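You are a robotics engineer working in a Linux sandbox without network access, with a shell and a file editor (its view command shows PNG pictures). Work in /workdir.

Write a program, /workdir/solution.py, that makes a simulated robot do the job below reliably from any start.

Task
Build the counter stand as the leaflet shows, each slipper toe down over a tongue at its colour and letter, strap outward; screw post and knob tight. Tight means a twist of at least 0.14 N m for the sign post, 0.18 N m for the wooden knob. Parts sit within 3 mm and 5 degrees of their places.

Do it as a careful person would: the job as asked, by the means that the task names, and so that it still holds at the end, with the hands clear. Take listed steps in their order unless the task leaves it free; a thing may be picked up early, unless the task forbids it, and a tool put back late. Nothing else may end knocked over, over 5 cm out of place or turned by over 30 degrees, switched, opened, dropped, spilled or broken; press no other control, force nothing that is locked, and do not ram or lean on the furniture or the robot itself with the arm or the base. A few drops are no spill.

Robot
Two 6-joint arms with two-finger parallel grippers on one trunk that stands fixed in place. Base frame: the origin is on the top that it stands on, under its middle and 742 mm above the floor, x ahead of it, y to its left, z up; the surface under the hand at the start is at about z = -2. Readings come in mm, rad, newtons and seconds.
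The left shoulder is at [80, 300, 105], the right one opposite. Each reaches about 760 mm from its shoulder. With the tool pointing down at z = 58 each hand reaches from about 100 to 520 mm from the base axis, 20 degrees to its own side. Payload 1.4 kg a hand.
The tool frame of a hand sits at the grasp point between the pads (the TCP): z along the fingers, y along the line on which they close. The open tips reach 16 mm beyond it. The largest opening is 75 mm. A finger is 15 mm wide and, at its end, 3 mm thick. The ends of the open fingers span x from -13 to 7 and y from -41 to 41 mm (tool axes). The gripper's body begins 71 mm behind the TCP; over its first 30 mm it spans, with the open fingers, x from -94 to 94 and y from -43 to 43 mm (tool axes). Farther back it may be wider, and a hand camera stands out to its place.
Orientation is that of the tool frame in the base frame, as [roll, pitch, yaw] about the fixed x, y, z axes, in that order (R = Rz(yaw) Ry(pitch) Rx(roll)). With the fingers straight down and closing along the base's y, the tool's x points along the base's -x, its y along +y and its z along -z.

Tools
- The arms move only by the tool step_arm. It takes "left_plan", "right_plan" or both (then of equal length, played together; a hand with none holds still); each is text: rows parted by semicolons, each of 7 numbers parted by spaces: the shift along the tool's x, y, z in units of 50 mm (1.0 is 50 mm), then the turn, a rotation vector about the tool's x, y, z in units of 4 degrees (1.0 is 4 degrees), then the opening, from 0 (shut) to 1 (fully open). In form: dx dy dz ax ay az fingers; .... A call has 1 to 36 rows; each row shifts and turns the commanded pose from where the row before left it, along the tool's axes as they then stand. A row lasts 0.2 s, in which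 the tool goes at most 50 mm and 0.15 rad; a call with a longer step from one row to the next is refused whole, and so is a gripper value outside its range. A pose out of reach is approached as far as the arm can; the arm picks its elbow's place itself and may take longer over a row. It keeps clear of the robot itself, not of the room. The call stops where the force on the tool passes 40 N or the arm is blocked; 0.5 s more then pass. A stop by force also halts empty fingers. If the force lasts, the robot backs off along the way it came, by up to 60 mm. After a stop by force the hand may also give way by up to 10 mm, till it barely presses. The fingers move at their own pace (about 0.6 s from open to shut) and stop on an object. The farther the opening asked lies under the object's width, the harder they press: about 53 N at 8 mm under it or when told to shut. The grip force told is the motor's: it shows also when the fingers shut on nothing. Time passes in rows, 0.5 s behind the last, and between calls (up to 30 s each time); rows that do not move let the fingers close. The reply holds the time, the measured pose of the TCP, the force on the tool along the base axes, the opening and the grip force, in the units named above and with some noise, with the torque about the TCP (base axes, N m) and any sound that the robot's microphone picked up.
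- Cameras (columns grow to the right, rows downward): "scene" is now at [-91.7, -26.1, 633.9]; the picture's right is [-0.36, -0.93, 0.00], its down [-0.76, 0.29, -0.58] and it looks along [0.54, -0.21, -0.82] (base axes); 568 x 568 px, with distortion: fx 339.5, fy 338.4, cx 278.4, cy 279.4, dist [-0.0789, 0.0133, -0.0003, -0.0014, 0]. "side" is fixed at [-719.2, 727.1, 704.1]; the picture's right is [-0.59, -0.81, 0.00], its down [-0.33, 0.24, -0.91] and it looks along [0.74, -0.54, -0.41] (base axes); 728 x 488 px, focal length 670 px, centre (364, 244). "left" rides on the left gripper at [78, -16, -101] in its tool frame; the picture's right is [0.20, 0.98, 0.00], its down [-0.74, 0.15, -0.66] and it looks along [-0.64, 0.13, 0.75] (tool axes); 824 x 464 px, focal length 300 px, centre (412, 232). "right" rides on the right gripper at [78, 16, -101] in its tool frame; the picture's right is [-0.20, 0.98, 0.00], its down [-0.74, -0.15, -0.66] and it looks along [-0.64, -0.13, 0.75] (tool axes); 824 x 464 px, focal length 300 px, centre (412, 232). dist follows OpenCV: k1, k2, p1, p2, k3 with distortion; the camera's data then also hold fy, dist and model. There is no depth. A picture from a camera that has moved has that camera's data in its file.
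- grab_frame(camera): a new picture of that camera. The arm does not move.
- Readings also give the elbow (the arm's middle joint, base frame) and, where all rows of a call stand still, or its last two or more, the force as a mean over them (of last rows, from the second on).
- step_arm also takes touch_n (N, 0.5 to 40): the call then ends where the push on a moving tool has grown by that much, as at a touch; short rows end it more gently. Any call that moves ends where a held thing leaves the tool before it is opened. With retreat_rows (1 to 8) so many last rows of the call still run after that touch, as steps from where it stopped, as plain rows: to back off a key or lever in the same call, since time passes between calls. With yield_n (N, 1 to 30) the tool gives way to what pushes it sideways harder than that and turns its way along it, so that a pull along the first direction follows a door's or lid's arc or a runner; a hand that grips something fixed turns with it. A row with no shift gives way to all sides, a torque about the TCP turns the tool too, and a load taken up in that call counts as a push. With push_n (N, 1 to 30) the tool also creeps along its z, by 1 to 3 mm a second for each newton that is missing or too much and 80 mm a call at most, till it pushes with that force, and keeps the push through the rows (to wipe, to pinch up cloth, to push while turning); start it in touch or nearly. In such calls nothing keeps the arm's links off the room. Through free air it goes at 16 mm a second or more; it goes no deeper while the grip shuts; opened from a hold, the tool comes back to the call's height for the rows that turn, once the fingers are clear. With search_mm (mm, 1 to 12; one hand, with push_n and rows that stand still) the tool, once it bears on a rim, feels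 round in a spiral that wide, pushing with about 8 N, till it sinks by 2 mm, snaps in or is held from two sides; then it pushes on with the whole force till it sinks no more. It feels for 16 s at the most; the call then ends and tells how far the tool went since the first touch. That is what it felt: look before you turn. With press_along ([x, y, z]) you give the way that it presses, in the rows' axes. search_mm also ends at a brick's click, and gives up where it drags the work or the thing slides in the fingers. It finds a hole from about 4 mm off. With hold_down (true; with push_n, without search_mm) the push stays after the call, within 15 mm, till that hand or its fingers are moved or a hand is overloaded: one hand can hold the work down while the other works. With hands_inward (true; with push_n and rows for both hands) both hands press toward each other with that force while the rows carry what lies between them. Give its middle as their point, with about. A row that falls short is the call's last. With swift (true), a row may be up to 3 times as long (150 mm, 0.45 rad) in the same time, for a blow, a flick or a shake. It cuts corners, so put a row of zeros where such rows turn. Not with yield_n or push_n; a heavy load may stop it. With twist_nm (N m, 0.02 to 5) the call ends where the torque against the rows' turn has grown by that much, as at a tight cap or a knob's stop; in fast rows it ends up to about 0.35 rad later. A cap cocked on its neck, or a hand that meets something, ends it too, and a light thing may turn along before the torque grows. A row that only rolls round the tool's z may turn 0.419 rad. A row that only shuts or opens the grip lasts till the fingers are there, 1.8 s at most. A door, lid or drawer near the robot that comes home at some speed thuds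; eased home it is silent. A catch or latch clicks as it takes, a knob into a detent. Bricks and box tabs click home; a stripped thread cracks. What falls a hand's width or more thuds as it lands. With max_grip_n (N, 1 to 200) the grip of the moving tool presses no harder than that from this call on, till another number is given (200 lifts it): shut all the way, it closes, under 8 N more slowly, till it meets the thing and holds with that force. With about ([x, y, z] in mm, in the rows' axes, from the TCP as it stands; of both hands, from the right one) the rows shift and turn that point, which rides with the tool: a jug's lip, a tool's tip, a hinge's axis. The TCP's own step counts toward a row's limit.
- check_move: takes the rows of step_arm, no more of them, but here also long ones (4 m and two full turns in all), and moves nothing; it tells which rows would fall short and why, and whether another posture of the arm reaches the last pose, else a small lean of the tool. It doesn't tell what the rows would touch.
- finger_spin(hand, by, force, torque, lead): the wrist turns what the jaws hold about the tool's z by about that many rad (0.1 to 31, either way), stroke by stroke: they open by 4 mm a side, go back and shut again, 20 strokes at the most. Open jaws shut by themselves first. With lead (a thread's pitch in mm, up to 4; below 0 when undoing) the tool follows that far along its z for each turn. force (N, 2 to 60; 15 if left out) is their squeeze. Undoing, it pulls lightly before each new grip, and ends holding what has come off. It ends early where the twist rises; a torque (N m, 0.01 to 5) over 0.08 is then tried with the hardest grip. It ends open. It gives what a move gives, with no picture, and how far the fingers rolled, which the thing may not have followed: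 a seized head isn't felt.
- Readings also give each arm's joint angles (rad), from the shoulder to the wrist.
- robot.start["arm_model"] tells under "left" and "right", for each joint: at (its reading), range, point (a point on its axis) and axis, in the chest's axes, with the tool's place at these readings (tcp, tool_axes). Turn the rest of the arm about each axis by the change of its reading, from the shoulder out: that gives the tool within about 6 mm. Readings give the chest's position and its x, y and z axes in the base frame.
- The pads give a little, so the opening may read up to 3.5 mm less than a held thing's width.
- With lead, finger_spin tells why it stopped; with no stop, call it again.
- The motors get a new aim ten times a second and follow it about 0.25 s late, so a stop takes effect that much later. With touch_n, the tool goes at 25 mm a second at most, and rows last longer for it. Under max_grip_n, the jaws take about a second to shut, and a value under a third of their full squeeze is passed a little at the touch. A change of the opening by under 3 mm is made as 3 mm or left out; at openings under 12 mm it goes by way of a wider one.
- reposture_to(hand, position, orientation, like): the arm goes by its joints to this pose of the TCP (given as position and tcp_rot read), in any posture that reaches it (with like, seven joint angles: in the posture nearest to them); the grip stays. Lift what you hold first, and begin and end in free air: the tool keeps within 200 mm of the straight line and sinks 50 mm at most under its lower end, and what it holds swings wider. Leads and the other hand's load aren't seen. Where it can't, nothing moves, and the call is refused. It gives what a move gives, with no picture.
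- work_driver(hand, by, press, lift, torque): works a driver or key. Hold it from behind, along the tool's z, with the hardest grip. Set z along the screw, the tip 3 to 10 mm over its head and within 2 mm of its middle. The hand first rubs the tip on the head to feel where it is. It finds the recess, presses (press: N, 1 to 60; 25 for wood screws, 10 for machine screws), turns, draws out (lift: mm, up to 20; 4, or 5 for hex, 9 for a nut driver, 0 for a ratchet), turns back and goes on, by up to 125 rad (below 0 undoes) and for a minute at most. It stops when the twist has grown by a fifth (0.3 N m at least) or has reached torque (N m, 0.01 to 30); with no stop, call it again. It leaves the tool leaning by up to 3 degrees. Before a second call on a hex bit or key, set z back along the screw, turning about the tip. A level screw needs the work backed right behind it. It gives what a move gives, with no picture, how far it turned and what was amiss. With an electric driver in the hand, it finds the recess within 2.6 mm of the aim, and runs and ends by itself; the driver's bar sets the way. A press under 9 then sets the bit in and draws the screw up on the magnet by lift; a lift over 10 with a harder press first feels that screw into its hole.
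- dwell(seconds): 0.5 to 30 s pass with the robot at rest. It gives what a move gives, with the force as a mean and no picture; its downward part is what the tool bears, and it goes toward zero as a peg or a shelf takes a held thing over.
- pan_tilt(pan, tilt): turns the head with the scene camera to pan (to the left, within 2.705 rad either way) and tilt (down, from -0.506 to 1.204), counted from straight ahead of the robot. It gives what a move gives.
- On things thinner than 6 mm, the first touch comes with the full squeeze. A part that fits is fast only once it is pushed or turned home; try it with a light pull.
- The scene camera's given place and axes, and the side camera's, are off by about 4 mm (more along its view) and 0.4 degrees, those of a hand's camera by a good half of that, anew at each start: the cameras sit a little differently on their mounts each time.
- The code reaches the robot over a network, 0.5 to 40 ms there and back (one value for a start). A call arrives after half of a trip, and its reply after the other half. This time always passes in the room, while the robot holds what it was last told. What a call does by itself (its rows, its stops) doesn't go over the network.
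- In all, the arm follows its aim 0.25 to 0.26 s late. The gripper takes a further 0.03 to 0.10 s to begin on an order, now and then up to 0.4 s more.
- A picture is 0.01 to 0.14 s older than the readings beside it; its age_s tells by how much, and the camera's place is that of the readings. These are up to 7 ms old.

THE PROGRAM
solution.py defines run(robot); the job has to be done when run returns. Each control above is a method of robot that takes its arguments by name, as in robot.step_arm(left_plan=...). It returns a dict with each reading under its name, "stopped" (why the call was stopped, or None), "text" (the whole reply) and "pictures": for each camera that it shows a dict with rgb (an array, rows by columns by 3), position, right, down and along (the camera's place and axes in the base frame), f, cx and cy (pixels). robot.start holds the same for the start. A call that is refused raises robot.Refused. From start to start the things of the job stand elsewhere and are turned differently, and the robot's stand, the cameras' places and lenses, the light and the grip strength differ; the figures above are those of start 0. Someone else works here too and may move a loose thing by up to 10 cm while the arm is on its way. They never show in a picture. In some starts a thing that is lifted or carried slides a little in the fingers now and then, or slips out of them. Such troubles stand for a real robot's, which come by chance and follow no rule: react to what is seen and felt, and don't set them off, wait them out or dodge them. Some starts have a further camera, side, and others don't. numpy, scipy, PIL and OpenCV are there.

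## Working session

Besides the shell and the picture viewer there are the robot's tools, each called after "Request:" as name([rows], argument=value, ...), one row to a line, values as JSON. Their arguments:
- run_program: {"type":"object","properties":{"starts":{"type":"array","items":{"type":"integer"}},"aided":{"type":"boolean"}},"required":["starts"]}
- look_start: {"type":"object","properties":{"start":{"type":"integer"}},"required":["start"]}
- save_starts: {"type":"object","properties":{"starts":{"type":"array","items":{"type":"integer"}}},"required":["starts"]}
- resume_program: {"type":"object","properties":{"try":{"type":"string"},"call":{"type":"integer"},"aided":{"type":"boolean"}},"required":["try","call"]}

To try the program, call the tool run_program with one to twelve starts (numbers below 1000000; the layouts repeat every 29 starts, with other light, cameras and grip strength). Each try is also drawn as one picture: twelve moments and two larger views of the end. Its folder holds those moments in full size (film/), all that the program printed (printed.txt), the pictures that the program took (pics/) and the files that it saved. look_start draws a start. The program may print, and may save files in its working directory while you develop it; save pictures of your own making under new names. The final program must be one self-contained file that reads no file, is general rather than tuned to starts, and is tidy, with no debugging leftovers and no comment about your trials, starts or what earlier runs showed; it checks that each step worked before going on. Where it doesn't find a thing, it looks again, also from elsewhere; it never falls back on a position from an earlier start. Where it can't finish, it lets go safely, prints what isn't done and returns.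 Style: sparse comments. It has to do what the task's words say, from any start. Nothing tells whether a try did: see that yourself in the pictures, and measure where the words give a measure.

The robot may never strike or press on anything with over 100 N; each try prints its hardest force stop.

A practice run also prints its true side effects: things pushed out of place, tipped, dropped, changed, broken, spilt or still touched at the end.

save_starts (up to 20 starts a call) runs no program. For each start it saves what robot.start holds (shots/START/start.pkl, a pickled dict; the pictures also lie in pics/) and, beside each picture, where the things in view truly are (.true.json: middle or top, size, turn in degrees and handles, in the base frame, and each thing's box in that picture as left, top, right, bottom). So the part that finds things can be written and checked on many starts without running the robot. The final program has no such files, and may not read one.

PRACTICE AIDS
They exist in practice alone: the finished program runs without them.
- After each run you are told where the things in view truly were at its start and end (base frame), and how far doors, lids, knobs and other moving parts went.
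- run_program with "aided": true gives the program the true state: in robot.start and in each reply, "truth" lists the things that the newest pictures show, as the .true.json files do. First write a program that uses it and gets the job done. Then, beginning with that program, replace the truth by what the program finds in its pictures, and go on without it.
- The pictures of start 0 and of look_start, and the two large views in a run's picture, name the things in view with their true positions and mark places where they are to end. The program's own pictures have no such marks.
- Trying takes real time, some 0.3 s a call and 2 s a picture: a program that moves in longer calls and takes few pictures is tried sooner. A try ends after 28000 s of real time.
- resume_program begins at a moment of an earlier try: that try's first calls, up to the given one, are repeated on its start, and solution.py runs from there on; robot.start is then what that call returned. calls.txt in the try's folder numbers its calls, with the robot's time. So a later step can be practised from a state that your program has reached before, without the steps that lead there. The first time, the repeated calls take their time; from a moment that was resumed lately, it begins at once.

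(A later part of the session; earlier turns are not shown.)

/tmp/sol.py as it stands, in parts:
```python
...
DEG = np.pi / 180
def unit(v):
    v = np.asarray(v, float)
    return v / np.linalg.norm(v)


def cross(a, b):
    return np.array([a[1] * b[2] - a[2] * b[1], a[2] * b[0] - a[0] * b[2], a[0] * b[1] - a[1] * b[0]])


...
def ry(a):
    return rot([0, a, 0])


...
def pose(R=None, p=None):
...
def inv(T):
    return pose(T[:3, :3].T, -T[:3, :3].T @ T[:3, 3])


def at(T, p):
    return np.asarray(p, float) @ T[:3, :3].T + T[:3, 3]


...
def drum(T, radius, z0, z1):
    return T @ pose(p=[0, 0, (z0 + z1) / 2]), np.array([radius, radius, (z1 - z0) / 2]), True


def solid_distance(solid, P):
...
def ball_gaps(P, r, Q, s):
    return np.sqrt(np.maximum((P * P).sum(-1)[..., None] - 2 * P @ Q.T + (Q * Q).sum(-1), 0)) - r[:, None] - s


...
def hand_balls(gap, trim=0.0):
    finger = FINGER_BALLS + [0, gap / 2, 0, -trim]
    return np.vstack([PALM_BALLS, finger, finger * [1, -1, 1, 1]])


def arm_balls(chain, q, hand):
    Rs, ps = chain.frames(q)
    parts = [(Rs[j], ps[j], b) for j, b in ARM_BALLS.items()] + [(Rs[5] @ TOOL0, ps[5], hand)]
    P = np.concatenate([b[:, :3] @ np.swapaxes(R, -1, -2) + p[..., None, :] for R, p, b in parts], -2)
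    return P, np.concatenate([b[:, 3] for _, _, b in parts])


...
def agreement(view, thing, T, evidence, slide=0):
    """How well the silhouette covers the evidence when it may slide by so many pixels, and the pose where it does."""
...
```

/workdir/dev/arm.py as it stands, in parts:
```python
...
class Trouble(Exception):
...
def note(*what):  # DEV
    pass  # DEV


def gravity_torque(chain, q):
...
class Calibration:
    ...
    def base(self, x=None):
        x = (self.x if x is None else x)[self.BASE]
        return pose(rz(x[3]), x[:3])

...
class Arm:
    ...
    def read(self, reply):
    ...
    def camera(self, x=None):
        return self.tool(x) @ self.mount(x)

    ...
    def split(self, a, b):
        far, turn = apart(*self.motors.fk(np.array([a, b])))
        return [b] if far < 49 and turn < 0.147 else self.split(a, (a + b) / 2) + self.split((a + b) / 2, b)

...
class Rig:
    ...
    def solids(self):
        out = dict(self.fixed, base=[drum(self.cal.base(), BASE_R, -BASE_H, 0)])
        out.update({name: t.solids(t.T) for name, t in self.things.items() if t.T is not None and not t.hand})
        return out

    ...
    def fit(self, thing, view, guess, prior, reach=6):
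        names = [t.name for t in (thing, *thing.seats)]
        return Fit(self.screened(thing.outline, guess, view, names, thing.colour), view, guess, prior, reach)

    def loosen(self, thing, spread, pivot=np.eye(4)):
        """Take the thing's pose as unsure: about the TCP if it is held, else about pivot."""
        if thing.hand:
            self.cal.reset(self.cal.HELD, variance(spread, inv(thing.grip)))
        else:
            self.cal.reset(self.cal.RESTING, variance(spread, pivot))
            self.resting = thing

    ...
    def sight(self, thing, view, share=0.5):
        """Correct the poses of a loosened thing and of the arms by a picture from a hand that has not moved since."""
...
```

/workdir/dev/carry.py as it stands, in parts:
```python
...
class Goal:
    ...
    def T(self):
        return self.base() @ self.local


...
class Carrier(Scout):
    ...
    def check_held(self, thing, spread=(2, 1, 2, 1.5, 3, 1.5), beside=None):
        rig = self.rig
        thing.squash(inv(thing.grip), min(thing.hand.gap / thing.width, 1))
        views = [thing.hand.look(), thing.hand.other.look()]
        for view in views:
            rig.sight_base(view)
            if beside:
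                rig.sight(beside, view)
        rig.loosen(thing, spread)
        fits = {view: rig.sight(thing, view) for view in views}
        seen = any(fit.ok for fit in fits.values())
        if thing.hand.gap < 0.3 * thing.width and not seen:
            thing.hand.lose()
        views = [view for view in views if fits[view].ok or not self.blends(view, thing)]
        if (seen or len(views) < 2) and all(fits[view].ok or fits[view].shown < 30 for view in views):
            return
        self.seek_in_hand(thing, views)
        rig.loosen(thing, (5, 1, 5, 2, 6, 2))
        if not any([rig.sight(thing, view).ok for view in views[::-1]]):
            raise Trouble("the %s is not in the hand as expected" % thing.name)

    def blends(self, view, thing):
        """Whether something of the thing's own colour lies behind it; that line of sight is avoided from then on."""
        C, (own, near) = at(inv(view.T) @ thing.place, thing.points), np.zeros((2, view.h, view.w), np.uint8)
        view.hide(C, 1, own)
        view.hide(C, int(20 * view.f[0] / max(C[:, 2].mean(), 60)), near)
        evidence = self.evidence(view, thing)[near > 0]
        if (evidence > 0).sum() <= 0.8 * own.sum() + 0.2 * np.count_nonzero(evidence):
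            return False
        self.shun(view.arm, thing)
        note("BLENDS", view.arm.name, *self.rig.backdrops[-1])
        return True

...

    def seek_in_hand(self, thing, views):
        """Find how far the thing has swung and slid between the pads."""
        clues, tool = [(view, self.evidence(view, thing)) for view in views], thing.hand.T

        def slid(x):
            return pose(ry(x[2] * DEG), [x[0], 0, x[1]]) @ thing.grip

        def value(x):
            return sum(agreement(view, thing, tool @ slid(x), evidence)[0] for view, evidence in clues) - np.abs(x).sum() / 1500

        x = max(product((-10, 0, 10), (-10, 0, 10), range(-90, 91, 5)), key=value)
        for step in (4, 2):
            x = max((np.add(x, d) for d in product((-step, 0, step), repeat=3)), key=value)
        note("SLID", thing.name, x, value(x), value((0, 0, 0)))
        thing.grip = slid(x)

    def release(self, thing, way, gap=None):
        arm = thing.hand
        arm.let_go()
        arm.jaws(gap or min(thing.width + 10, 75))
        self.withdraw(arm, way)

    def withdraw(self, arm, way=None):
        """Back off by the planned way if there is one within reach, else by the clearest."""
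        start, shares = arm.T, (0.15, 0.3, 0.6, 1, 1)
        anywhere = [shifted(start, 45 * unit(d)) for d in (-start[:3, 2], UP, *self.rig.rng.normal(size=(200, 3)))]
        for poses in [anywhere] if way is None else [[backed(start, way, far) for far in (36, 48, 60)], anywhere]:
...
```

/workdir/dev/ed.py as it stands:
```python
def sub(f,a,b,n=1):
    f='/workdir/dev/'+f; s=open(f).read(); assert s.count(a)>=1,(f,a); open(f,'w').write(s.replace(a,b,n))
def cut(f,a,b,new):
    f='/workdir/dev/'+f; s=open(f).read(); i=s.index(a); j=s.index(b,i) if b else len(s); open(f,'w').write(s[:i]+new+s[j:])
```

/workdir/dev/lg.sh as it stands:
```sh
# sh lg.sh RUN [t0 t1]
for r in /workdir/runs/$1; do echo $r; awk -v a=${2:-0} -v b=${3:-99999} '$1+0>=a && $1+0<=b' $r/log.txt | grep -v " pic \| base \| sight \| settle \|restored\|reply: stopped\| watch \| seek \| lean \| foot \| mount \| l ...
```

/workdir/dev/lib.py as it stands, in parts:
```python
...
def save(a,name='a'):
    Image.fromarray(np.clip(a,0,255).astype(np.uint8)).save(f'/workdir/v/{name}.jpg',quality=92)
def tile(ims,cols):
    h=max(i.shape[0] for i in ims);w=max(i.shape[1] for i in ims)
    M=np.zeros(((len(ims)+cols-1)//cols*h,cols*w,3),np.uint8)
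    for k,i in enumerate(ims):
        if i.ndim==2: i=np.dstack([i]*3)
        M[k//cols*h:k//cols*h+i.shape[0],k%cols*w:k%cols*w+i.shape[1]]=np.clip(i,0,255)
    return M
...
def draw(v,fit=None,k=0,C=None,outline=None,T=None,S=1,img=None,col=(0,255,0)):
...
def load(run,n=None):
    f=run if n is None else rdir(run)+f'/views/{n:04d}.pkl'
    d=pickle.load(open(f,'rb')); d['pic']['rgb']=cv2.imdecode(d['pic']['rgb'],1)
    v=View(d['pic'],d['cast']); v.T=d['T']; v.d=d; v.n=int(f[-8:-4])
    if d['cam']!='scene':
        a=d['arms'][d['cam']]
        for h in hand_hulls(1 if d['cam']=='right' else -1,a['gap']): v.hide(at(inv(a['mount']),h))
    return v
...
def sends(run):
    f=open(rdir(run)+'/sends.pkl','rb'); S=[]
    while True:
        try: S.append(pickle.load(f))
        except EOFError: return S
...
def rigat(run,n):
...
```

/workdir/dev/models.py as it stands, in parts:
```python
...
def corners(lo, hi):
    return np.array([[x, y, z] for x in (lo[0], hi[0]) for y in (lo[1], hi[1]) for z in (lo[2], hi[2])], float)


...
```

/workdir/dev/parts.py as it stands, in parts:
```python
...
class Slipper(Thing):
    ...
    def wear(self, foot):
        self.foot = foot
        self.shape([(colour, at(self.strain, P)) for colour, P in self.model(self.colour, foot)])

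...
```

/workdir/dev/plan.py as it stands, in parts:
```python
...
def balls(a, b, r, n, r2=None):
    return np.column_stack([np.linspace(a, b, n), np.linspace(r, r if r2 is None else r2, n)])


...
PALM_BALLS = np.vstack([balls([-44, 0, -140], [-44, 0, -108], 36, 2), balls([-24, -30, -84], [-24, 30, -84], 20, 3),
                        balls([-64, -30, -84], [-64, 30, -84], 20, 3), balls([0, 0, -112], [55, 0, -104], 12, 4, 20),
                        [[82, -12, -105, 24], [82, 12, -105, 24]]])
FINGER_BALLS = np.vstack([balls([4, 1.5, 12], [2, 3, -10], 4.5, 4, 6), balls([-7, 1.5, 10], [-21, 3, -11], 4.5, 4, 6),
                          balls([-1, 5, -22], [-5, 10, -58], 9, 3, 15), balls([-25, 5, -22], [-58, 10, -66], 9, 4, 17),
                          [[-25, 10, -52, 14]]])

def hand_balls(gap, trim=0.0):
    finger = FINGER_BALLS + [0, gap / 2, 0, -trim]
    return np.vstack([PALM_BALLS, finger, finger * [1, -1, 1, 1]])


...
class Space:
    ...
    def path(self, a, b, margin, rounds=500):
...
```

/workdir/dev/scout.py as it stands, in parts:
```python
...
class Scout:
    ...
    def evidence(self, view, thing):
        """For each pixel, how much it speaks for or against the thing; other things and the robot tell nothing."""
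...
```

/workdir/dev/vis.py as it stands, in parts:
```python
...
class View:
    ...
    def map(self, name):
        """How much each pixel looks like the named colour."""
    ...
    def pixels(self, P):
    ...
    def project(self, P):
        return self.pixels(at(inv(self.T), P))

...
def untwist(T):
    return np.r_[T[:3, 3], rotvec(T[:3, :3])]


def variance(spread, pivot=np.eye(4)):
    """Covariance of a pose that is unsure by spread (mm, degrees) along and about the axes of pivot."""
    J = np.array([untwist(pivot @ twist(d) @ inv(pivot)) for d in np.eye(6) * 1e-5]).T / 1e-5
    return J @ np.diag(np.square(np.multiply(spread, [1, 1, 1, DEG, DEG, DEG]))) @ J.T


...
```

```bash
cd /workdir/dev; cat > q.py <<'E'
from lib import *
r=rigat('045_start143',978); rig,job=r if isinstance(r,tuple) else (r.rig,r)
a=rig.arms[0]
for s in sends('045_start143'):
    if s['n'] in (971,974,975):
        a.reading=s['reading']; a.load=gravity_torque(a.motors,a.reading); q=a.q
        P,r=arm_balls(a.chain,q,hand_balls(70)); 
        print(s['n'],q,'tcp',a.T[:3,3],'x',a.T[:3,0],'z',a.T[:3,2],'cam',a.camera()[:3,3],'F',s['F'],'M',s['M'])
        # line of action
        F,M=s['F'],s['M']*1000; p0=a.T[:3,3]+np.cross(F,M)/(F@F); print('  line',p0,unit(F),' in tool',at(inv(a.T),p0),a.T[:3,:3].T@unit(F))
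        out=[]
        for name,g in rig.solids().items():
            for so in g:
                d=solid_distance(so,P)-r; out.append((d.min().round(1),name,int(d.argmin())))
        d=solid_distance(drum(pose(p=a.chain.foot),70,-20,150),P[16:])-r[16:]; out.append((d.min().round(1),'column',16+int(d.argmin())))
        D=ball_gaps(P[13:],r[13:],P[:6],r[:6]); out.append((D.min().round(1),'upper',np.unravel_index(D.argmin(),D.shape)))
        D=ball_gaps(P[18:],r[18:],P[6:13],r[6:13]); out.append((D.min().round(1),'fore',np.unravel_index(D.argmin(),D.shape)))
        print('  ',sorted(out,key=lambda o:o[0])[:8])
print(a.chain.foot,a.chain.lo,a.chain.hi,a.motors.hi,rig.cal.base()[:3,3])
E
python3 q.py; ls ../runs/045_start143/film
```

```text
971 [-1.07 -0.46  1.98  1.47  0.63 -0.87] tcp [190.9  202.66 185.55] x [-0.81  0.2  -0.55] z [ 0.58  0.18 -0.79] cam [ 67.29 184.51 218.79] F [0.7 0.4 1.8] M [-0.02  0.02  0.05]
  line [186.79 184.41 191.2 ] [0.35 0.2  0.91]  in tool [ -3.43 -16.35 -10.15] [-0.75  0.45 -0.48]
   [(np.float64(17.4), 'sign', 43), (np.float64(18.4), 'orange slipper 1', 50), (np.float64(20.5), 'orange slipper 1', 50), (np.float64(44.5), 'feet', 0), (np.float64(44.5), 'upper', (np.int64(16), np.int64(1))), (np.float64(49.2), 'teal slipper 1', 34), (np.float64(50.2), 'teal slipper 1', 30), (np.float64(54.6), 'column', 29)]
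974 [-1.09 -0.54  2.15  1.28  0.71 -0.82] tcp [203.54 203.08 161.93] x [-0.73  0.22 -0.64] z [ 0.68  0.14 -0.72] cam [ 76.32 190.73 181.35] F [-13.2  -5.5  16.4] M [ 0.94 -2.21  0.15]
  line [278.35 239.82 234.46] [-0.61 -0.25  0.75]  in tool [-93.2   59.25   3.38] [-0.1  -0.09 -0.99]
   [(np.float64(4.7), 'orange slipper 1', 51), (np.float64(5.2), 'orange slipper 1', 51), (np.float64(11.6), 'sign', 44), (np.float64(16.3), 'column', 29), (np.float64(29.7), 'upper', (np.int64(16), np.int64(0))), (np.float64(32.1), 'tongue 6', 30), (np.float64(33.7), 'orange slipper 1', 46), (np.float64(37.6), 'teal slipper 1', 30)]
975 [-1.09 -0.54  2.16  1.28  0.72 -0.83] tcp [204.71 203.15 161.65] x [-0.73  0.22 -0.65] z [ 0.68  0.15 -0.72] cam [ 77.47 189.68 180.14] F [-17.2  -6.8  16.6] M [ 0.78 -2.47  0.2 ]
  line [268.89 229.69 239.03] [-0.69 -0.27  0.67]  in tool [-91.11  49.46  -7.91] [ 0.01 -0.13 -0.99]
   [(np.float64(3.4), 'orange slipper 1', 51), (np.float64(3.9), 'orange slipper 1', 51), (np.float64(11.3), 'sign', 44), (np.float64(15.6), 'column', 29), (np.float64(30.1), 'upper', (np.int64(16), np.int64(0))), (np.float64(32.0), 'tongue 6', 30), (np.float64(32.8), 'orange slipper 1', 46), (np.float64(37.0), 'teal slipper 1', 30)]
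[ 60. 300.   0.] [-2.58 -1.51  0.5  -1.53 -1.5  -2.  ] [2.54 2.04 2.98 1.47 1.53 2.06] [2.58 2.06 3.   1.53 1.53 2.06] [293.46 228.7   26.85]
00_0s.png
01_100s.png
02_266s.png
03_529s.png
04_696s.png
05_937s.png
06_1148s.png
07_1349s.png
08_1462s.png
09_1810s.png
10_2228s.png
11_2605s.png
```

```bash
cd /workdir/dev; cat >> q.py <<'E'
sg=rig.things['sign']
for so in sg.solids(sg.T):
    print(so[1]); print(at(inv(a.T)@so[0],corners(-so[1],so[1])))
E
python3 q.py | tail -10; grep -n "def hand_hulls" -A16 models.py; python3 -c "
from lib import *
import json
ims=[]
for run,n in (('045_start152',620),('045_start152',636),('045_start140',899),('045_start137',591)):
    v=load(run,n); o=v.d['arms']['left' if v.d['cam']=='right' else 'right']; S=3
    im=np.clip(draw(v,S=S).astype(float)**0.6*255**0.4,0,255).astype(np.uint8)
    for b in hand_balls(o['gap']):
        c=at(inv(v.T)@o['T'],b[:3]); 
        if c[2]>30: cv2.circle(im,tuple((v.pixels(c)*S).astype(int).tolist()),int(300*S*b[3]/c[2]),(0,255,0),1)
    c=np.clip(v.project(at(o['T'],[-30,0,-70])).astype(int),120,[v.w-120,v.h-120])
    ims.append(im[(c[1]-120)*S:(c[1]+120)*S,(c[0]-120)*S:(c[0]+120)*S])
save(tile(ims[1:3],2))
"
```

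```text
[ 60. 300.   0.] [-2.58 -1.51  0.5  -1.53 -1.5  -2.  ] [2.54 2.04 2.98 1.47 1.53 2.06] [2.58 2.06 3.   1.53 1.53 2.06] [293.46 228.7   26.85]
[60. 10. 25.]
[[ -54.37   28.07  -18.47]
 [ -86.96   40.85  -54.17]
 [ -49.12   47.26  -16.39]
 [ -81.71   60.04  -52.09]
 [-139.74   42.45   64.62]
 [-172.33   55.23   28.92]
 [-134.49   61.64   66.7 ]
 [-167.09   74.42   31.  ]]
71:def hand_hulls(side, gap):
72-    tip = [[8, 0, 16], [8, 2, 16], [-10, 0, 14], [-10, 2, 14], [8, 0, -12], [8, 6, -12], [-29, 0, -12], [-29, 6, -12]]
73-    hulls = [corners([-75, -46, -130], [-14, 46, -71])]
74-    for s, z in ((1, -62), (-1, -71)):
75-        root = tip[4:] + [[8, 21, -49], [9, 21, z], [10, 0, z], [-71, 0, -71], [-71, 21, -71]]
76-        plate = corners([-75, 0, -82], [-25, 21, -64]) if s > 0 else corners([-30, -31, -72], [8, 21, -63])
77-        hulls += [(np.array(h) + [0, gap / 2, 0]) * [1, s * side, 1] for h in (tip, root, plate)]
78-    return hulls
79-
80-
81-def silhouette(pieces, step=2.5):
82-    """Outline function of a union of convex pieces, each a colour and its corner points."""
83-    def outline(eye):
84-        rims = []
85-        for colour, P in pieces:
86-            z = unit(P.mean(0) - eye)
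87-            C = (P - eye) @ axes(z, np.roll(z, 1) * [1, -1, 0.5] + 0.01)
```

View /workdir/v/a.jpg

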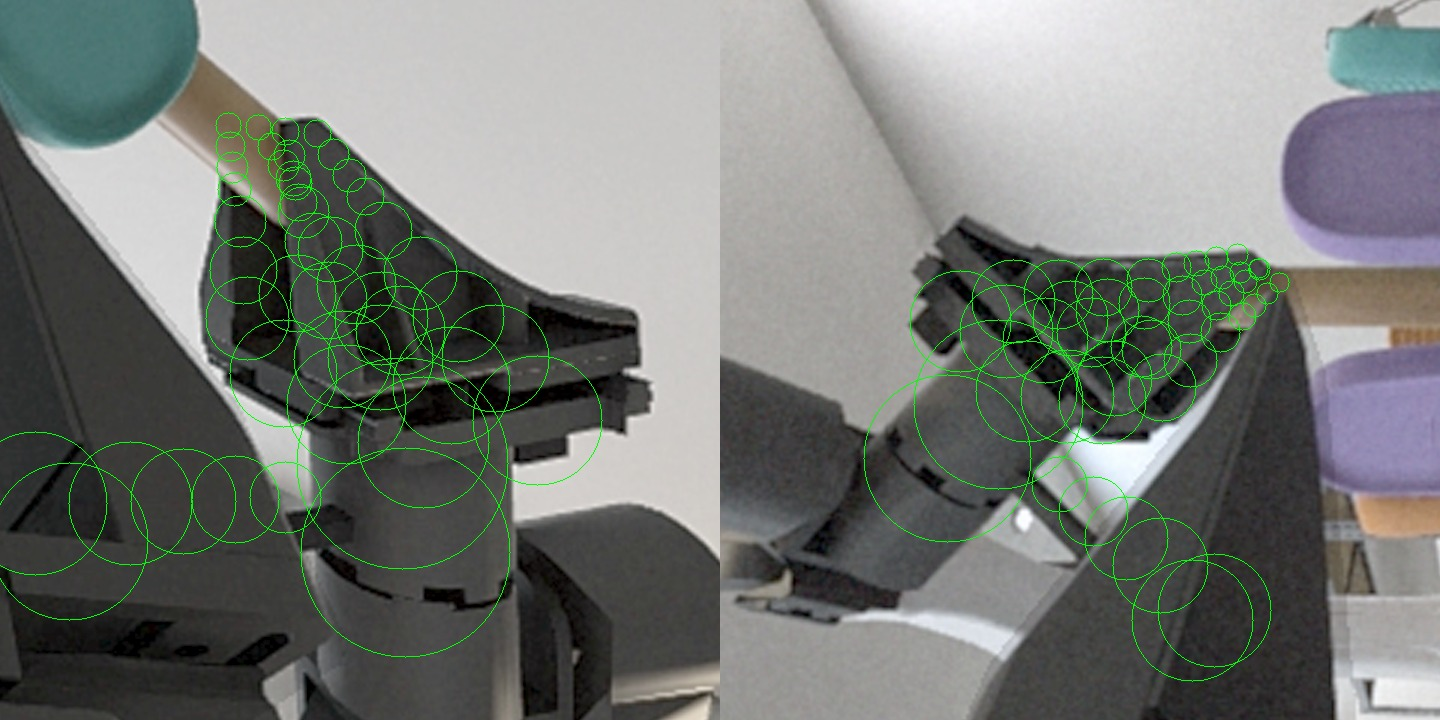

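```bash
cd /workdir/dev; cat > e.py <<'E'
from ed import *
sub('plan.py','''                          [[-25, 10, -52, 14]]])''','''                          [[-25, 10, -52, 14], [-83, 10, -68, 15]]])''')
sub('plan.py','''balls([-64, -30, -84], [-64, 30, -84], 20, 3), balls([0, 0, -112]''','''balls([-72, -28, -83], [-72, 28, -83], 21, 3), balls([0, 0, -112]''')
E
python3 e.py; cat > q.py <<'E'
from lib import *
C=[]
for f in sorted(glob.glob('/workdir/runs/045_start1[34]4/views/*.pkl')):
    d=pickle.load(open(f,'rb'))
    if d['cam']=='scene': continue
    o=d['arms']['left' if d['cam']=='right' else 'right']; c=at(inv(d['T'])@o['T'],[-70,0,-70])
    if 120<c[2]<330 and abs(c[0]/c[2])<1 and -0.6<c[1]/c[2]<0.1 and (abs(c[0]/c[2])>0.6 or c[1]/c[2]<-0.3): C.append((f,unit(at(inv(o['T']),d['T'][:3,3])-[-70,0,-70])))
ims=[]
for want in ([0,1,0],[0,-1,0],[-1,0,0.3],[-0.3,0,1],[-.5,.5,-.5],[-.6,-.6,.3]):
    f,e=max(C,key=lambda c:c[1]@want); v=load(f); print(f[-25:],e,v.d['cam'])
    o=v.d['arms']['left' if v.d['cam']=='right' else 'right']; S=3
    im=np.clip(draw(v,S=S).astype(float)**0.55*255**0.45,0,255).astype(np.uint8)
    for b in hand_balls(o['gap']):
        c=at(inv(v.T)@o['T'],b[:3]); 
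        if c[2]>30 and b[2]<-40: cv2.circle(im,tuple((v.pixels(c)*S).astype(int).tolist()),int(300*S*b[3]/c[2]),(0,255,0),1)
    c=np.clip(v.project(at(o['T'],[-45,0,-70])).astype(int),85,[v.w-85,v.h-85])
    ims.append(im[(c[1]-85)*S:(c[1]+85)*S,(c[0]-85)*S:(c[0]+85)*S])
save(tile(ims,3))
E
python3 q.py
```

```text
5_start134/views/0272.pkl [0.23 0.92 0.31] left
5_start144/views/0581.pkl [ 0.36 -0.93 -0.03] left
5_start144/views/0554.pkl [-0.45  0.49  0.75] right
5_start144/views/0554.pkl [-0.45  0.49  0.75] right
5_start134/views/0260.pkl [0.16 0.92 0.36] left
5_start144/views/0336.pkl [ 0.13 -0.64  0.76] right
```

View /workdir/v/a.jpg

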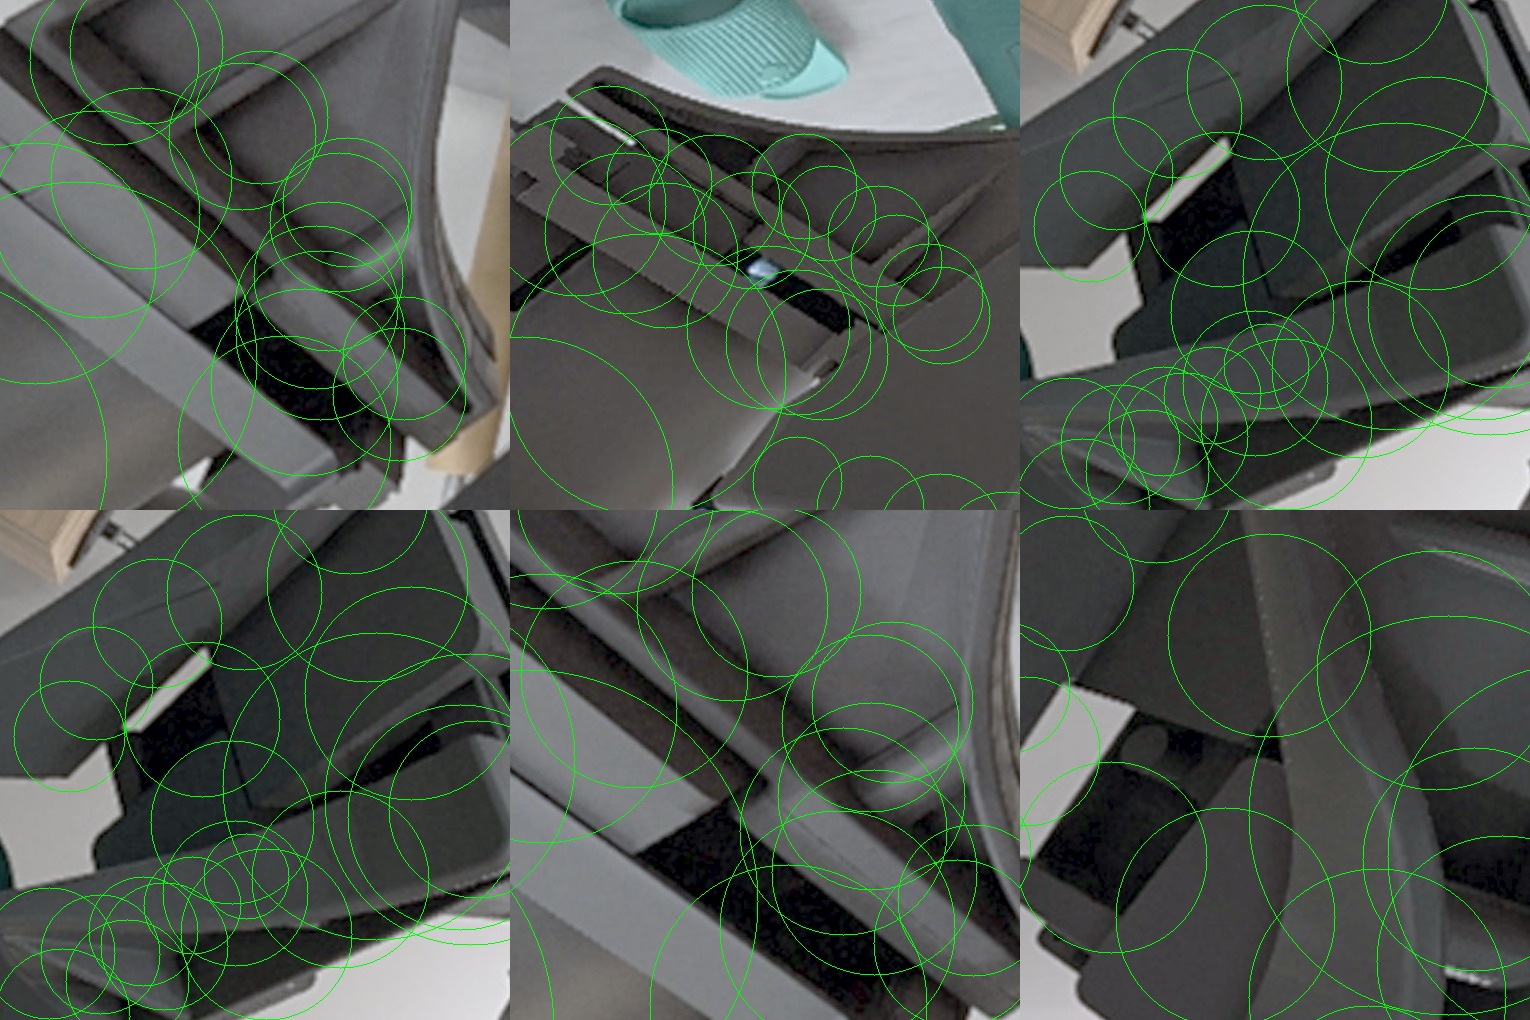

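```bash
cd /workdir/dev; cat > e.py <<'E'
from ed import *
sub('plan.py','''[-83, 10, -68, 15]]])''','''[-84, 11, -68, 14]]])''')
sub('plan.py','''    finger = FINGER_BALLS + [0, gap / 2, 0, -trim]
''','''    finger = FINGER_BALLS + [0, gap / 2, 0, 0]
    finger[:-1, 3] -= trim
''')
E
python3 e.py; cat > q.py <<'E'
from lib import *
import re
M=[]
for r in sorted(glob.glob('/workdir/runs/04[345]_*')):
    L=open(r+'/log.txt').read().split('\n'); last=''
    for l in L:
        if re.search(' (TAKE|PASS|RETAKE|sign off) ',l): last=l
        if ' closed ' in l:
            a=[np.array(x.split(),float) for x in re.findall(r'\[([^\]]*)\]',l)]
            M.append(np.linalg.norm(a[1][:3]))
            if np.linalg.norm(a[1][:3])>5.5 or np.linalg.norm(a[0])>9: print(r[-12:],l[:90],'|',last[7:40])
print(len(M),np.percentile(M,[50,90,99]))
# strong forces
for r in sorted(glob.glob('/workdir/runs/04[45]_*')):
    S=[(s['n'],s['arm'][0],int(np.linalg.norm(s['F']))) for s in sends(os.path.basename(r)) if np.linalg.norm(s['F'])>19]
    if S: print(r[-12:],S[:8])
E
python3 q.py
```

```text
043_start106 1631.1 closed 30.30 32 56.20 [7.3 2.0 -3.5] [5.5 1.3 -1.6 -0.1 0.6 -0.0] | TAKE knob right grasp 27 [0.9 -3.
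/043_start90  980.0 closed 69.40 54.00 0.10 [0.8 -10.3 -49.0] [0.8 -10.3 -49.0 0.2 0.7 1.3] | TAKE teal slipper 2 right grasp 8
/043_start90  989.9 closed 72.60 55.50 0.00 [0.1 -1.6 -57.4] [0.1 -1.6 -57.4 -0.5 0.5 -0.3] | TAKE teal slipper 2 right grasp 5
/043_start90 1006.1 closed 72.60 57.00 0.00 [-5.3 -2.7 -50.4] [-5.3 -2.7 -50.4 -0.1 0.0 0.3] | TAKE teal slipper 2 right grasp 1
/043_start90 1015.6 closed 72.60 57.00 0.00 [-4.1 -3.6 -51.7] [-4.1 -3.6 -51.7 -0.1 -0.1 0.4] | TAKE teal slipper 2 right grasp 1
/043_start90 1026.3 closed 72.60 57.00 0.10 [-2.4 -3.3 -52.7] [-2.4 -3.3 -52.7 -0.1 0.1 -0.1] | TAKE teal slipper 2 right grasp 1
/043_start94 1456.4 closed 0.00 50 38.10 [-4.4 27.8 -10.6] [-1.0 4.0 -7.0 1.2 0.8 -0.5] | PASS sign to left 78 [-40.0 0.0 2
/043_start94 1475.4 closed 0.00 50 41.30 [23.2 19.7 -9.5] [20.7 16.4 -7.9 -1.1 3.5 0.0] | PASS sign to left 78 [-40.0 0.0 2
044_start116 1299.0 closed 19.80 20 52.50 [2.5 -1.0 -6.3] [3.7 -3.9 -4.3 0.6 0.8 -0.8] | TAKE sign right grasp 209 [0.0 0.
044_start118  968.2 closed 50.70 54.00 33.00 [1.9 0.4 -0.2] [3.3 1.6 6.4 -0.3 0.7 -0.0] | RETAKE right 54.00 -9.05
044_start121 1351.2 closed 19.20 20 57.60 [6.0 0.2 -3.5] [3.9 -1.1 -4.0 -0.2 0.1 0.6] | TAKE sign right grasp 33 [-40.0 0
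044_start124 1618.0 closed 19.30 20 52.70 [5.9 2.6 0.2] [5.6 1.9 0.9 -0.2 0.6 -0.1] | TAKE sign left grasp 43 [-40.0 0.
044_start128 1153.1 closed 13.80 18.40 10.50 [-0.8 3.0 -2.0] [-1.1 -5.5 0.0 0.7 -0.2 -1.2] | PASS teal slipper 2 to left 483 [
045_start143 1355.2 closed 19.60 20 57.10 [7.4 -2.5 -1.3] [6.5 -1.9 0.4 0.4 0.7 -0.6] | TAKE sign left grasp 208 [0.0 0.0
045_start143 1946.7 closed 53.90 55.50 9.00 [-22.2 5.8 -12.0] [-24.0 12.4 -9.9 -2.5 -6.6 -2.1] | RETAKE left 55.50 15.05
045_start143 2007.7 closed 53.90 55.50 8.80 [-20.6 3.6 -12.6] [-23.5 9.3 -9.7 -1.8 -6.5 -1.8] | RETAKE left 55.50 14.08
045_start143 2090.9 closed 53.70 55.50 9.30 [-22.1 3.1 -12.5] [-24.2 8.7 -10.3 -1.3 -6.7 -2.0] | RETAKE left 55.50 13.72
045_start143 2182.6 closed 51.90 55.50 3.90 [-22.0 3.8 -12.3] [-24.7 9.7 -9.1 -1.9 -6.9 -1.7] | RETAKE left 55.50 14.98
045_start143 2277.6 closed 49.70 55.50 5.30 [-22.7 6.3 -12.4] [-24.2 14.2 -9.9 -2.1 -6.8 -2.5] | RETAKE left 55.50 13.46
045_start148 1391.7 closed 19.50 20 51.00 [1.4 1.4 -2.1] [-7.1 0.7 0.1 0.1 -0.3 1.1] | sign off -29.62 0.00
045_start152 1209.4 closed 24.20 25 54.20 [-11.9 -7.2 -3.9] [-9.1 -3.4 -0.4 0.2 -1.8 0.4] | PASS post to right 161 [0.0 0.0 1
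045_start152 1273.2 closed 23.60 25 53.90 [0.7 6.0 -14.4] [3.6 4.3 -11.8 -0.7 -0.3 1.1] | TAKE post right grasp 97 [0.0 0.0
871 [ 1.43  2.82 27.61]
045_start143 [(974, 'l', 21), (975, 'l', 24), (976, 'l', 21), (979, 'l', 20), (1008, 'l', 21), (1009, 'l', 26), (1010, 'l', 25), (1013, 'l', 23)]
```

```bash
cd /workdir/dev; for r in ../runs/045*; do echo -n "$(basename $r): "; grep "sign off\|sign is not" $r/log.txt | awk '{printf "%s/%s ", $4,$5}'; echo; done; sh lg.sh 045_start134 1330 1470 | cut -c1-120;  sh lg.sh 045_start134 640 690 | cut -c1-120;  sh lg.sh 045_start139 810 850 | cut -c1-120;  sh lg.sh 045_start162 1590 1640 | cut -c1-120
```

```text
045_start134: -90.93/0.00 -44.33/0.00 sign/is -44.33/0.00 0.38/0.00 
045_start136: 28.74/0.00 -0.02/0.00 
045_start137: -0.29/0.00 
045_start139: -1.74/0.00 0.47/0.00 
045_start140: 88.98/0.00 44.11/0.00 23.01/1.11 sign/is 23.01/0.00 -0.13/0.23 
045_start142: -60.78/0.00 0.03/0.00 
045_start143: -2.16/0.00 -0.10/0.10 
045_start144: -0.71/0.00 
045_start146: 0.83/0.00 
045_start148: -59.66/0.00 -29.62/0.00 -1.21/1.49 
045_start152: 
045_start162: 59.12/0.00 31.05/1.50 15.23/0.50 2.16/2.52 
/workdir/runs/045_start134
1332.7 left stopped in row 11 the torque grew by the amount asked
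1332.7 stroke 3.64 0.28 stopped in row 11 10.97 23.00 [0.05 -0.02 -0.10] [-2.0 1.3 -2.3]
1338.6 left stopped in row 5 the torque grew by the amount asked
1338.6 stroke 3.64 0.28 stopped in row 5  2.35 23.20 [0.13 0.10 0.05] [-0.50 0.00 0.40]
1343.1 left stopped in row 3 the torque grew by the amount asked
1343.1 stroke 3.64 0.19 stopped in row 3  0.21 23.30 [0.08 0.10 -0.03] [-0.8 1.7 0.8]
1349.6 MOUNTED post [0.3 1.4 -0.4 0.0 -0.1 -0.3]
1349.6 CHECKPOINT 718 the sign cpu 73
1351.0 TAKE sign left grasp 210 [0.0 0.0 34.0] [0.64 0.00 -0.77] 20 cost 3.28 0.00
1363.1 closed 19.60 20 52.60 [0.17 -0.01 -0.80] [0.36 0.23 -0.63 -0.38 0.54 0.09]
1376.8 feel 1 3
1386.5 seat 0 [-0.2 0.2 -9.2] [3.3 -3.6 4.5]
1386.5 seated? [0.0 -0.0 -9.0]
1386.5 sign down [0.0 -0.0 50.0] [3.3 -3.6 4.5]
1389.9 sign down [-0.5 0.2 26.4] [-1.1 0.1 -1.9]
1392.9 sign down [-0.8 -0.2 2.9] [-2.1 -0.9 -3.6]
1395.8 sign down [0.0 0.5 -1.9] [-2.6 -0.2 -3.6]
1399.3 MOUNTED sign [-0.14 0.31 0.29 -0.12 -0.03 0.08]
1399.3 sign off -90.93 0.00
1409.8 closed 19.60 20 53.40 [1.3 1.3 -2.0] [-0.39 -0.19 0.31 0.42 -0.09 -0.05]
1417.4 MOUNTED sign [-0.18 0.30 0.22 -0.12 -0.02 1.01]
1417.4 sign off -44.33 0.00
1417.4 CHECKPOINT 760 
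1417.4 TROUBLE the sign is not square to its place
1430.7 sign off -44.33 0.00
1449.0 closed 19.30 20 53.10 [0.4 -4.2 -2.1] [-0.2 -0.8 -1.5 -0.0 -0.6 -0.4]
1456.5 MOUNTED sign [-0.15 -0.10 0.19 0.12 -0.07 0.57]
1456.5 sign off 0.38 0.00
1456.5 CHECKPOINT 775 the knob cpu 90
1457.9 TAKE knob left grasp 189 [1.8 3.1 25.5] [-0.35 -0.61 -0.71] 32 cost 4.96 0.00
1464.5 DESYNC right [-51.4 -5.5 21.2 -18.7 50.3 -12.8] 5.53 0.03
/workdir/runs/045_start134
 642.8 TAKE purple slipper 1 right grasp 189 [0.4 22.0 18.3] [0.00 -0.64 -0.77] 64.00 cost 7.28 0.00
 658.4 closed 52.00 64.00 5.60 [3.6 -0.3 -3.1] [0.10 -0.12 0.27 -0.13 0.09 -0.10]
 661.7 PASS purple slipper 1 to left 25 [0.4 -58.0 10.0] [0.00 0.87 0.50] 54.00 5.68 8.05
 668.3 CHECKPOINT 373 
 668.3 TROUBLE no clear way for the left arm
 673.3 PASS purple slipper 1 to left 25 [0.4 -58.0 10.0] [0.00 0.87 0.50] 54.00 5.68 7.78
/workdir/runs/045_start139
 825.6 closed 17.30 18.40 4.70 [2.1 -2.8 -2.1] [1.6 -1.2 -0.5 0.2 0.4 0.1]
 835.2 CHECKPOINT 486 
 835.2 TROUBLE no clear way for the left arm
/workdir/runs/045_start162
1605.6 TAKE sign left grasp 208 [0.0 0.0 34.0] [0.77 0.00 -0.64] 20 cost 3.30 0.00
1615.1 CHECKPOINT 846 
1615.1 TROUBLE no clear way for the left arm
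1628.6 TAKE sign left grasp 229 [0.0 0.0 34.0] [-0.77 0.00 -0.64] 20 cost 3.92 0.00
```

```bash
cd /workdir/dev; grep -n "def stencil" -A14 see.py; grep -n "def match_edges" -A40 vis.py; tail -8 lib.py; grep -n "^class Post" -A22 parts.py; grep SLID ../runs/0{29,3?,4?}_*/log.txt | awk '{print $3}' | sort | uniq -c
```

```text
59:def stencil(view, thing, T):
60-    """Weights of the pixels in and round the thing's silhouette, and the place of their corner in the picture."""
61-    loops = [view.project(at(T, P)) for colour, P in thing.pieces if colour]
62-    lo, hi = (np.clip(f(np.vstack(loops), 0), -150, [view.w + 150, view.h + 150]) for f in (np.min, np.max))
63-    rim = int(2 + (hi - lo).min() / 15)
64-    lo = lo.astype(int) - rim - 2
65-    inside = np.zeros((hi - lo + rim + 3).astype(int)[::-1], np.uint8)
66-    for loop in loops:
67-        cv2.fillConvexPoly(inside, cv2.convexHull(np.clip((loop - lo) * 8, -3e4, 3e4).astype(np.int32)), 1, shift=3)
68-    weights = 1.6 * inside - 0.6 * cv2.dilate(inside, np.ones((2 * rim + 1,) * 2))
69-    return (weights / max(np.abs(weights).sum(), 1)).astype(np.float32), lo
70-
71-
72-def agreement(view, thing, T, evidence, slide=0):
73-    """How well the silhouette covers the evidence when it may slide by so many pixels, and the pose where it does."""
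91:def match_edges(view, M, outline, reach):
92-    """Seek the picture's edge across each outline point. M places the model in the camera frame."""
93-    found, shown = [], 0
94-    steps = np.arange(-np.ceil(reach) - 3, np.ceil(reach) + 3.1, 0.5)
95-    for colour, P, along, out in outline(inv(M)[:3, 3]):
96-        C = at(M, P)
97-        uv = view.pixels(C)
98-        t = view.pixels(C + 0.2 * along @ M[:3, :3].T) - uv
99-        t /= np.linalg.norm(t, axis=1, keepdims=True) + 1e-9
100-        n = t[:, ::-1] * [1, -1]
101-        n *= np.where(((view.pixels(C + 0.2 * out @ M[:3, :3].T) - uv) * n).sum(1) < 0, -1, 1)[:, None]
102-        keep = view.shows(uv) & (C[:, 2] > 20)
103-        if not keep.any():
104-            continue
105-        P, uv, t, n = P[keep], uv[keep], t[keep], n[keep]
106-        shown += len(P)
107-        line = uv[:, None] + steps[:, None] * n[:, None]
108-        rgb = sum(sample(view.soft, line + k * t[:, None]) for k in (-1, 0, 1)) / 3
109-        like = sample(view.map(colour), line)
110-        slope = np.linalg.norm(rgb[:, 6:-4] - rgb[:, 4:-6], axis=2)
111-        drop = np.clip(like[:, 1:-9] - like[:, 9:-1], 0, 1)[:, 1:-1]
112-        a, b, c = slope[:, :-2], slope[:, 1:-1], slope[:, 2:]
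113-        s = steps[6:-6]
114-        score = np.sqrt(b) * drop * (drop > 0.15) * (b >= a) * (b > c) * np.exp(-0.7 * (s / reach) ** 2)
115-        k, i = score.argmax(1), np.arange(len(P))
116-        a, b, c = a[i, k], b[i, k], c[i, k]
117-        hit = uv + n * (s[k] + 0.25 * (a - c) / np.minimum(a - 2 * b + c, -1e-6))[:, None]
118-        ok = (score[i, k] > 0.3) & view.shows(hit)
119-        found.append((P[ok], hit[ok], n[ok]))
120-    if not found:
121-        return np.zeros((0, 3)), np.zeros((0, 2)), np.zeros((0, 2)), 0
122-    return (*map(np.vstack, zip(*found)), shown)
123-
124-
125-def twist(x):
126-    return pose(rot(x[3:6]), x[:3])
127-
128-
129-def untwist(T):
130-    return np.r_[T[:3, 3], rotvec(T[:3, :3])]
131-
    class A: pass
    arms={}
    for a in rig.arms:
        x=arms[a.name]=A(); s=d['arms'][a.name]; x.name=a.name; x.T=s['T']; x.b=arm_balls(a.chain,s['q'],hand_balls(s['gap']))
    for k,s in d['things'].items():
        t=rig.things[k]; t.T,t.grip,t.hand,t.lost=s['T'],s['grip'],arms.get(s['hand']),False
    if d['cam']!='scene': v.arm=arms[d['cam']]; v.balls=arms['left' if d['cam']=='right' else 'right'].b
    return rig,job,v
166:class Post(Thing):
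167-    lift, weight = 26.0, 1.0
168-    swings = (45, 60, 75, 90)
169-    rests = [pose(p=14 * UP), np.eye(4), pose(rx(90 * DEG), 12.5 * UP)]
170-
171-    def __init__(self):
172-        pieces = [("wood", lathe([(12.5, 14), (12.5, 190)]))]
173-        bulk = [drum(pose(), 12.5, 0, 190), drum(pose(), 4, 190, 251)]
174-        cloud = np.vstack([balls([0, 0, 8], [0, 0, 184], 15, 12), balls([0, 0, 203], [0, 0, 247], 7, 5)])
175-        super().__init__("post", "wood", pieces, bulk, cloud, round_grasps([(174, 0), (100, 1), (40, 2.5)], self.swings, 25))
176-
177-
178-class Sign(Thing):
179-    weight = 0.5
180-    play = [0.5, 0.5, 3, 0.5, 0.5, 4], np.eye(4)
181-    rests = [np.eye(4), pose(rx(90 * DEG), 10 * UP), pose(ry(90 * DEG), 60 * UP)]
182-
183-    def __init__(self):
184-        grasps = []
185-        for x in (-40, 0, 40):
186-            grasps += fan([x, 0, 34], [0, 1, 0], -UP, range(-180, 180, 10), 20, abs(x) / 80)
187-            grasps += fan([x, 0, 25], UP, [0, 1, 0], range(0, 360, 15), 50, 1)
188-            for up in (np.array([0, s, 0.0]) for s in (1, -1)):
     13 SLID
     12 knob
     17 post
      2 sign
      5 teal
```

```bash
cd /workdir/dev; tail -14 lib.py | head -7; cat > e.py <<'E'
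from ed import *
cut('carry.py','''        self.seek_in_hand(thing, views)
''','''    def blends(''','''        if self.seek_in_hand(thing, views[::-1]):
            rig.loosen(thing, (2, 1, 2, 1.5, 3, 1.5))
            seen = any([rig.sight(thing, view).ok for view in views[::-1]])
        if not seen:
            raise Trouble("the %s is not in the hand as expected" % thing.name)

''')
cut('carry.py','''    def seek_in_hand(''','''    def release(''','''    def seek_in_hand(self, thing, views):
        """Find how far the thing has swung and slid between the pads; tells whether its outline bears that out."""
        clues, tool = [(view, self.evidence(view, thing)) for view in views], thing.hand.T
        X = np.array(list(product(range(-24, 25, 12), range(-24, 25, 12), range(-90, 91, 6))))
        poses = [tool @ pose(ry(turn * DEG), [x, 0, z]) @ thing.grip for x, z, turn in X]
        odds = -np.abs(X).sum(1) / 1000
        values = odds + [sum(agreement(view, thing, T, evidence)[0] for view, evidence in clues) for T in poses]
        k, found = len(X) // 2, []
        for _ in range(24):
            T, values[k] = poses[k], -9
            values -= 0.04 * (np.abs(X - X[k]).max(1) <= 12)
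            for spread, reach in (((6, 1, 6, 1, 5, 1), 24), ((3, 1, 3, 1, 2, 1), 10), ((1, 1, 1, 0.5, 0.5, 0.5), 4)):
                fits = []
                for view in views:
                    fits.append(self.rig.fit(thing, view, T, variance(spread, inv(T) @ tool), reach))
                    T = fits[-1].T
            merit = np.mean([fit.met / (fit.shown + 20) for fit in fits])
            found.append((merit + 1.5 * odds[k], T, X[k], [round(f.share, 2) for f in fits]))
            k = values.argmax()
        merit, T, x, shares = max(found, key=lambda option: option[0])
        note("SLID", thing.name, x, untwist(inv(tool) @ T @ inv(thing.grip)) * [1, 1, 1, 57, 57, 57], merit, shares, found[0][0])
        if merit > 0.35:
            thing.grip = inv(tool) @ T
        return merit > 0.35

''')
E
python3 e.py; cat > s5.py <<'E'
from lib import *
import lib,re
from multiprocessing import Pool
E=[]
for r in sorted(glob.glob('/workdir/runs/03[5-9]_*')+glob.glob('/workdir/runs/04*')):
    if not os.path.exists(r+'/log.txt'): continue
    pics=[]
    for l in open(r+'/log.txt'):
        w=l.split()
        if len(w)>2 and w[1]=='pic': pics.append(int(w[2]))
        if len(w)>2 and w[1]=='SLID': E.append((os.path.basename(r),pics[-2:],l.split('SLID ')[1].split(' [')[0],l[l.index('['):].strip()))
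def one(i):
    run,ns,name,old=E[i]; out=[]
    lib.note=lambda *a: out.append(' '.join(str(np.round(x,2)) if not isinstance(x,str) else x for x in a[2:]))
    rig,job,v1=mock(run,ns[1]); _,_,v0=mock(run,ns[0]); t=rig.things[name]; t0=time.time()
    if t.soft: t.wear(v1.d['things'][name]['foot'])
    T0=t.place; ok=job.seek_in_hand(t,[v1,v0]); ims=[]
    for v in (v0,v1):
        im=draw(v,outline=t.outline,T=T0,col=(255,0,0),S=2); im=draw(v,outline=t.outline,T=t.place,img=im,S=2)
        im=cv2.resize(im,None,fx=.3,fy=.3,interpolation=cv2.INTER_AREA); cv2.putText(im,str(i),(5,18),0,.6,(255,255,0),2); ims.append(im)
    return '%d %s %d %s old %s new %s %s %.0fs'%(i,run.replace('start',''),ns[1],name,old.split(']')[0].replace('.0',''),out[-1],ok,time.time()-t0),np.hstack(ims)
I=[int(a) for a in sys.argv[1:]] or range(len(E))
R=Pool(4).map(one,I)
for r in R: print(re.sub(r'(\d\.\d)\d(?=[^\]]*\] [^\[]*\[)',r'\1',re.sub(' +',' ',r[0])))
pickle.dump(dict(zip(I,[r[1] for r in R])),open('/tmp/s5.pkl','wb'))
E
nproc; grep -n "^def " lib.py | tail -2
```

```text
    job=Job(rig); job.tongues,job.slippers=({k:rig.things[n] for k,n in d.items()} for d in getattr(rig,'jobstate',({},{})))
    return rig,job

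def rigview(run,n,_c={}):
    if run not in _c: _c[run]=rigat(run,max(int(os.path.basename(f)[2:-4]) for f in glob.glob(rdir(run)+'/cp*.pkl')))
    rig,job=_c[run]; v=load(run,n); d=v.d
    class A: pass
2
80:def rigat(run,n):
93:def rigview(run,n,_c={}):
```

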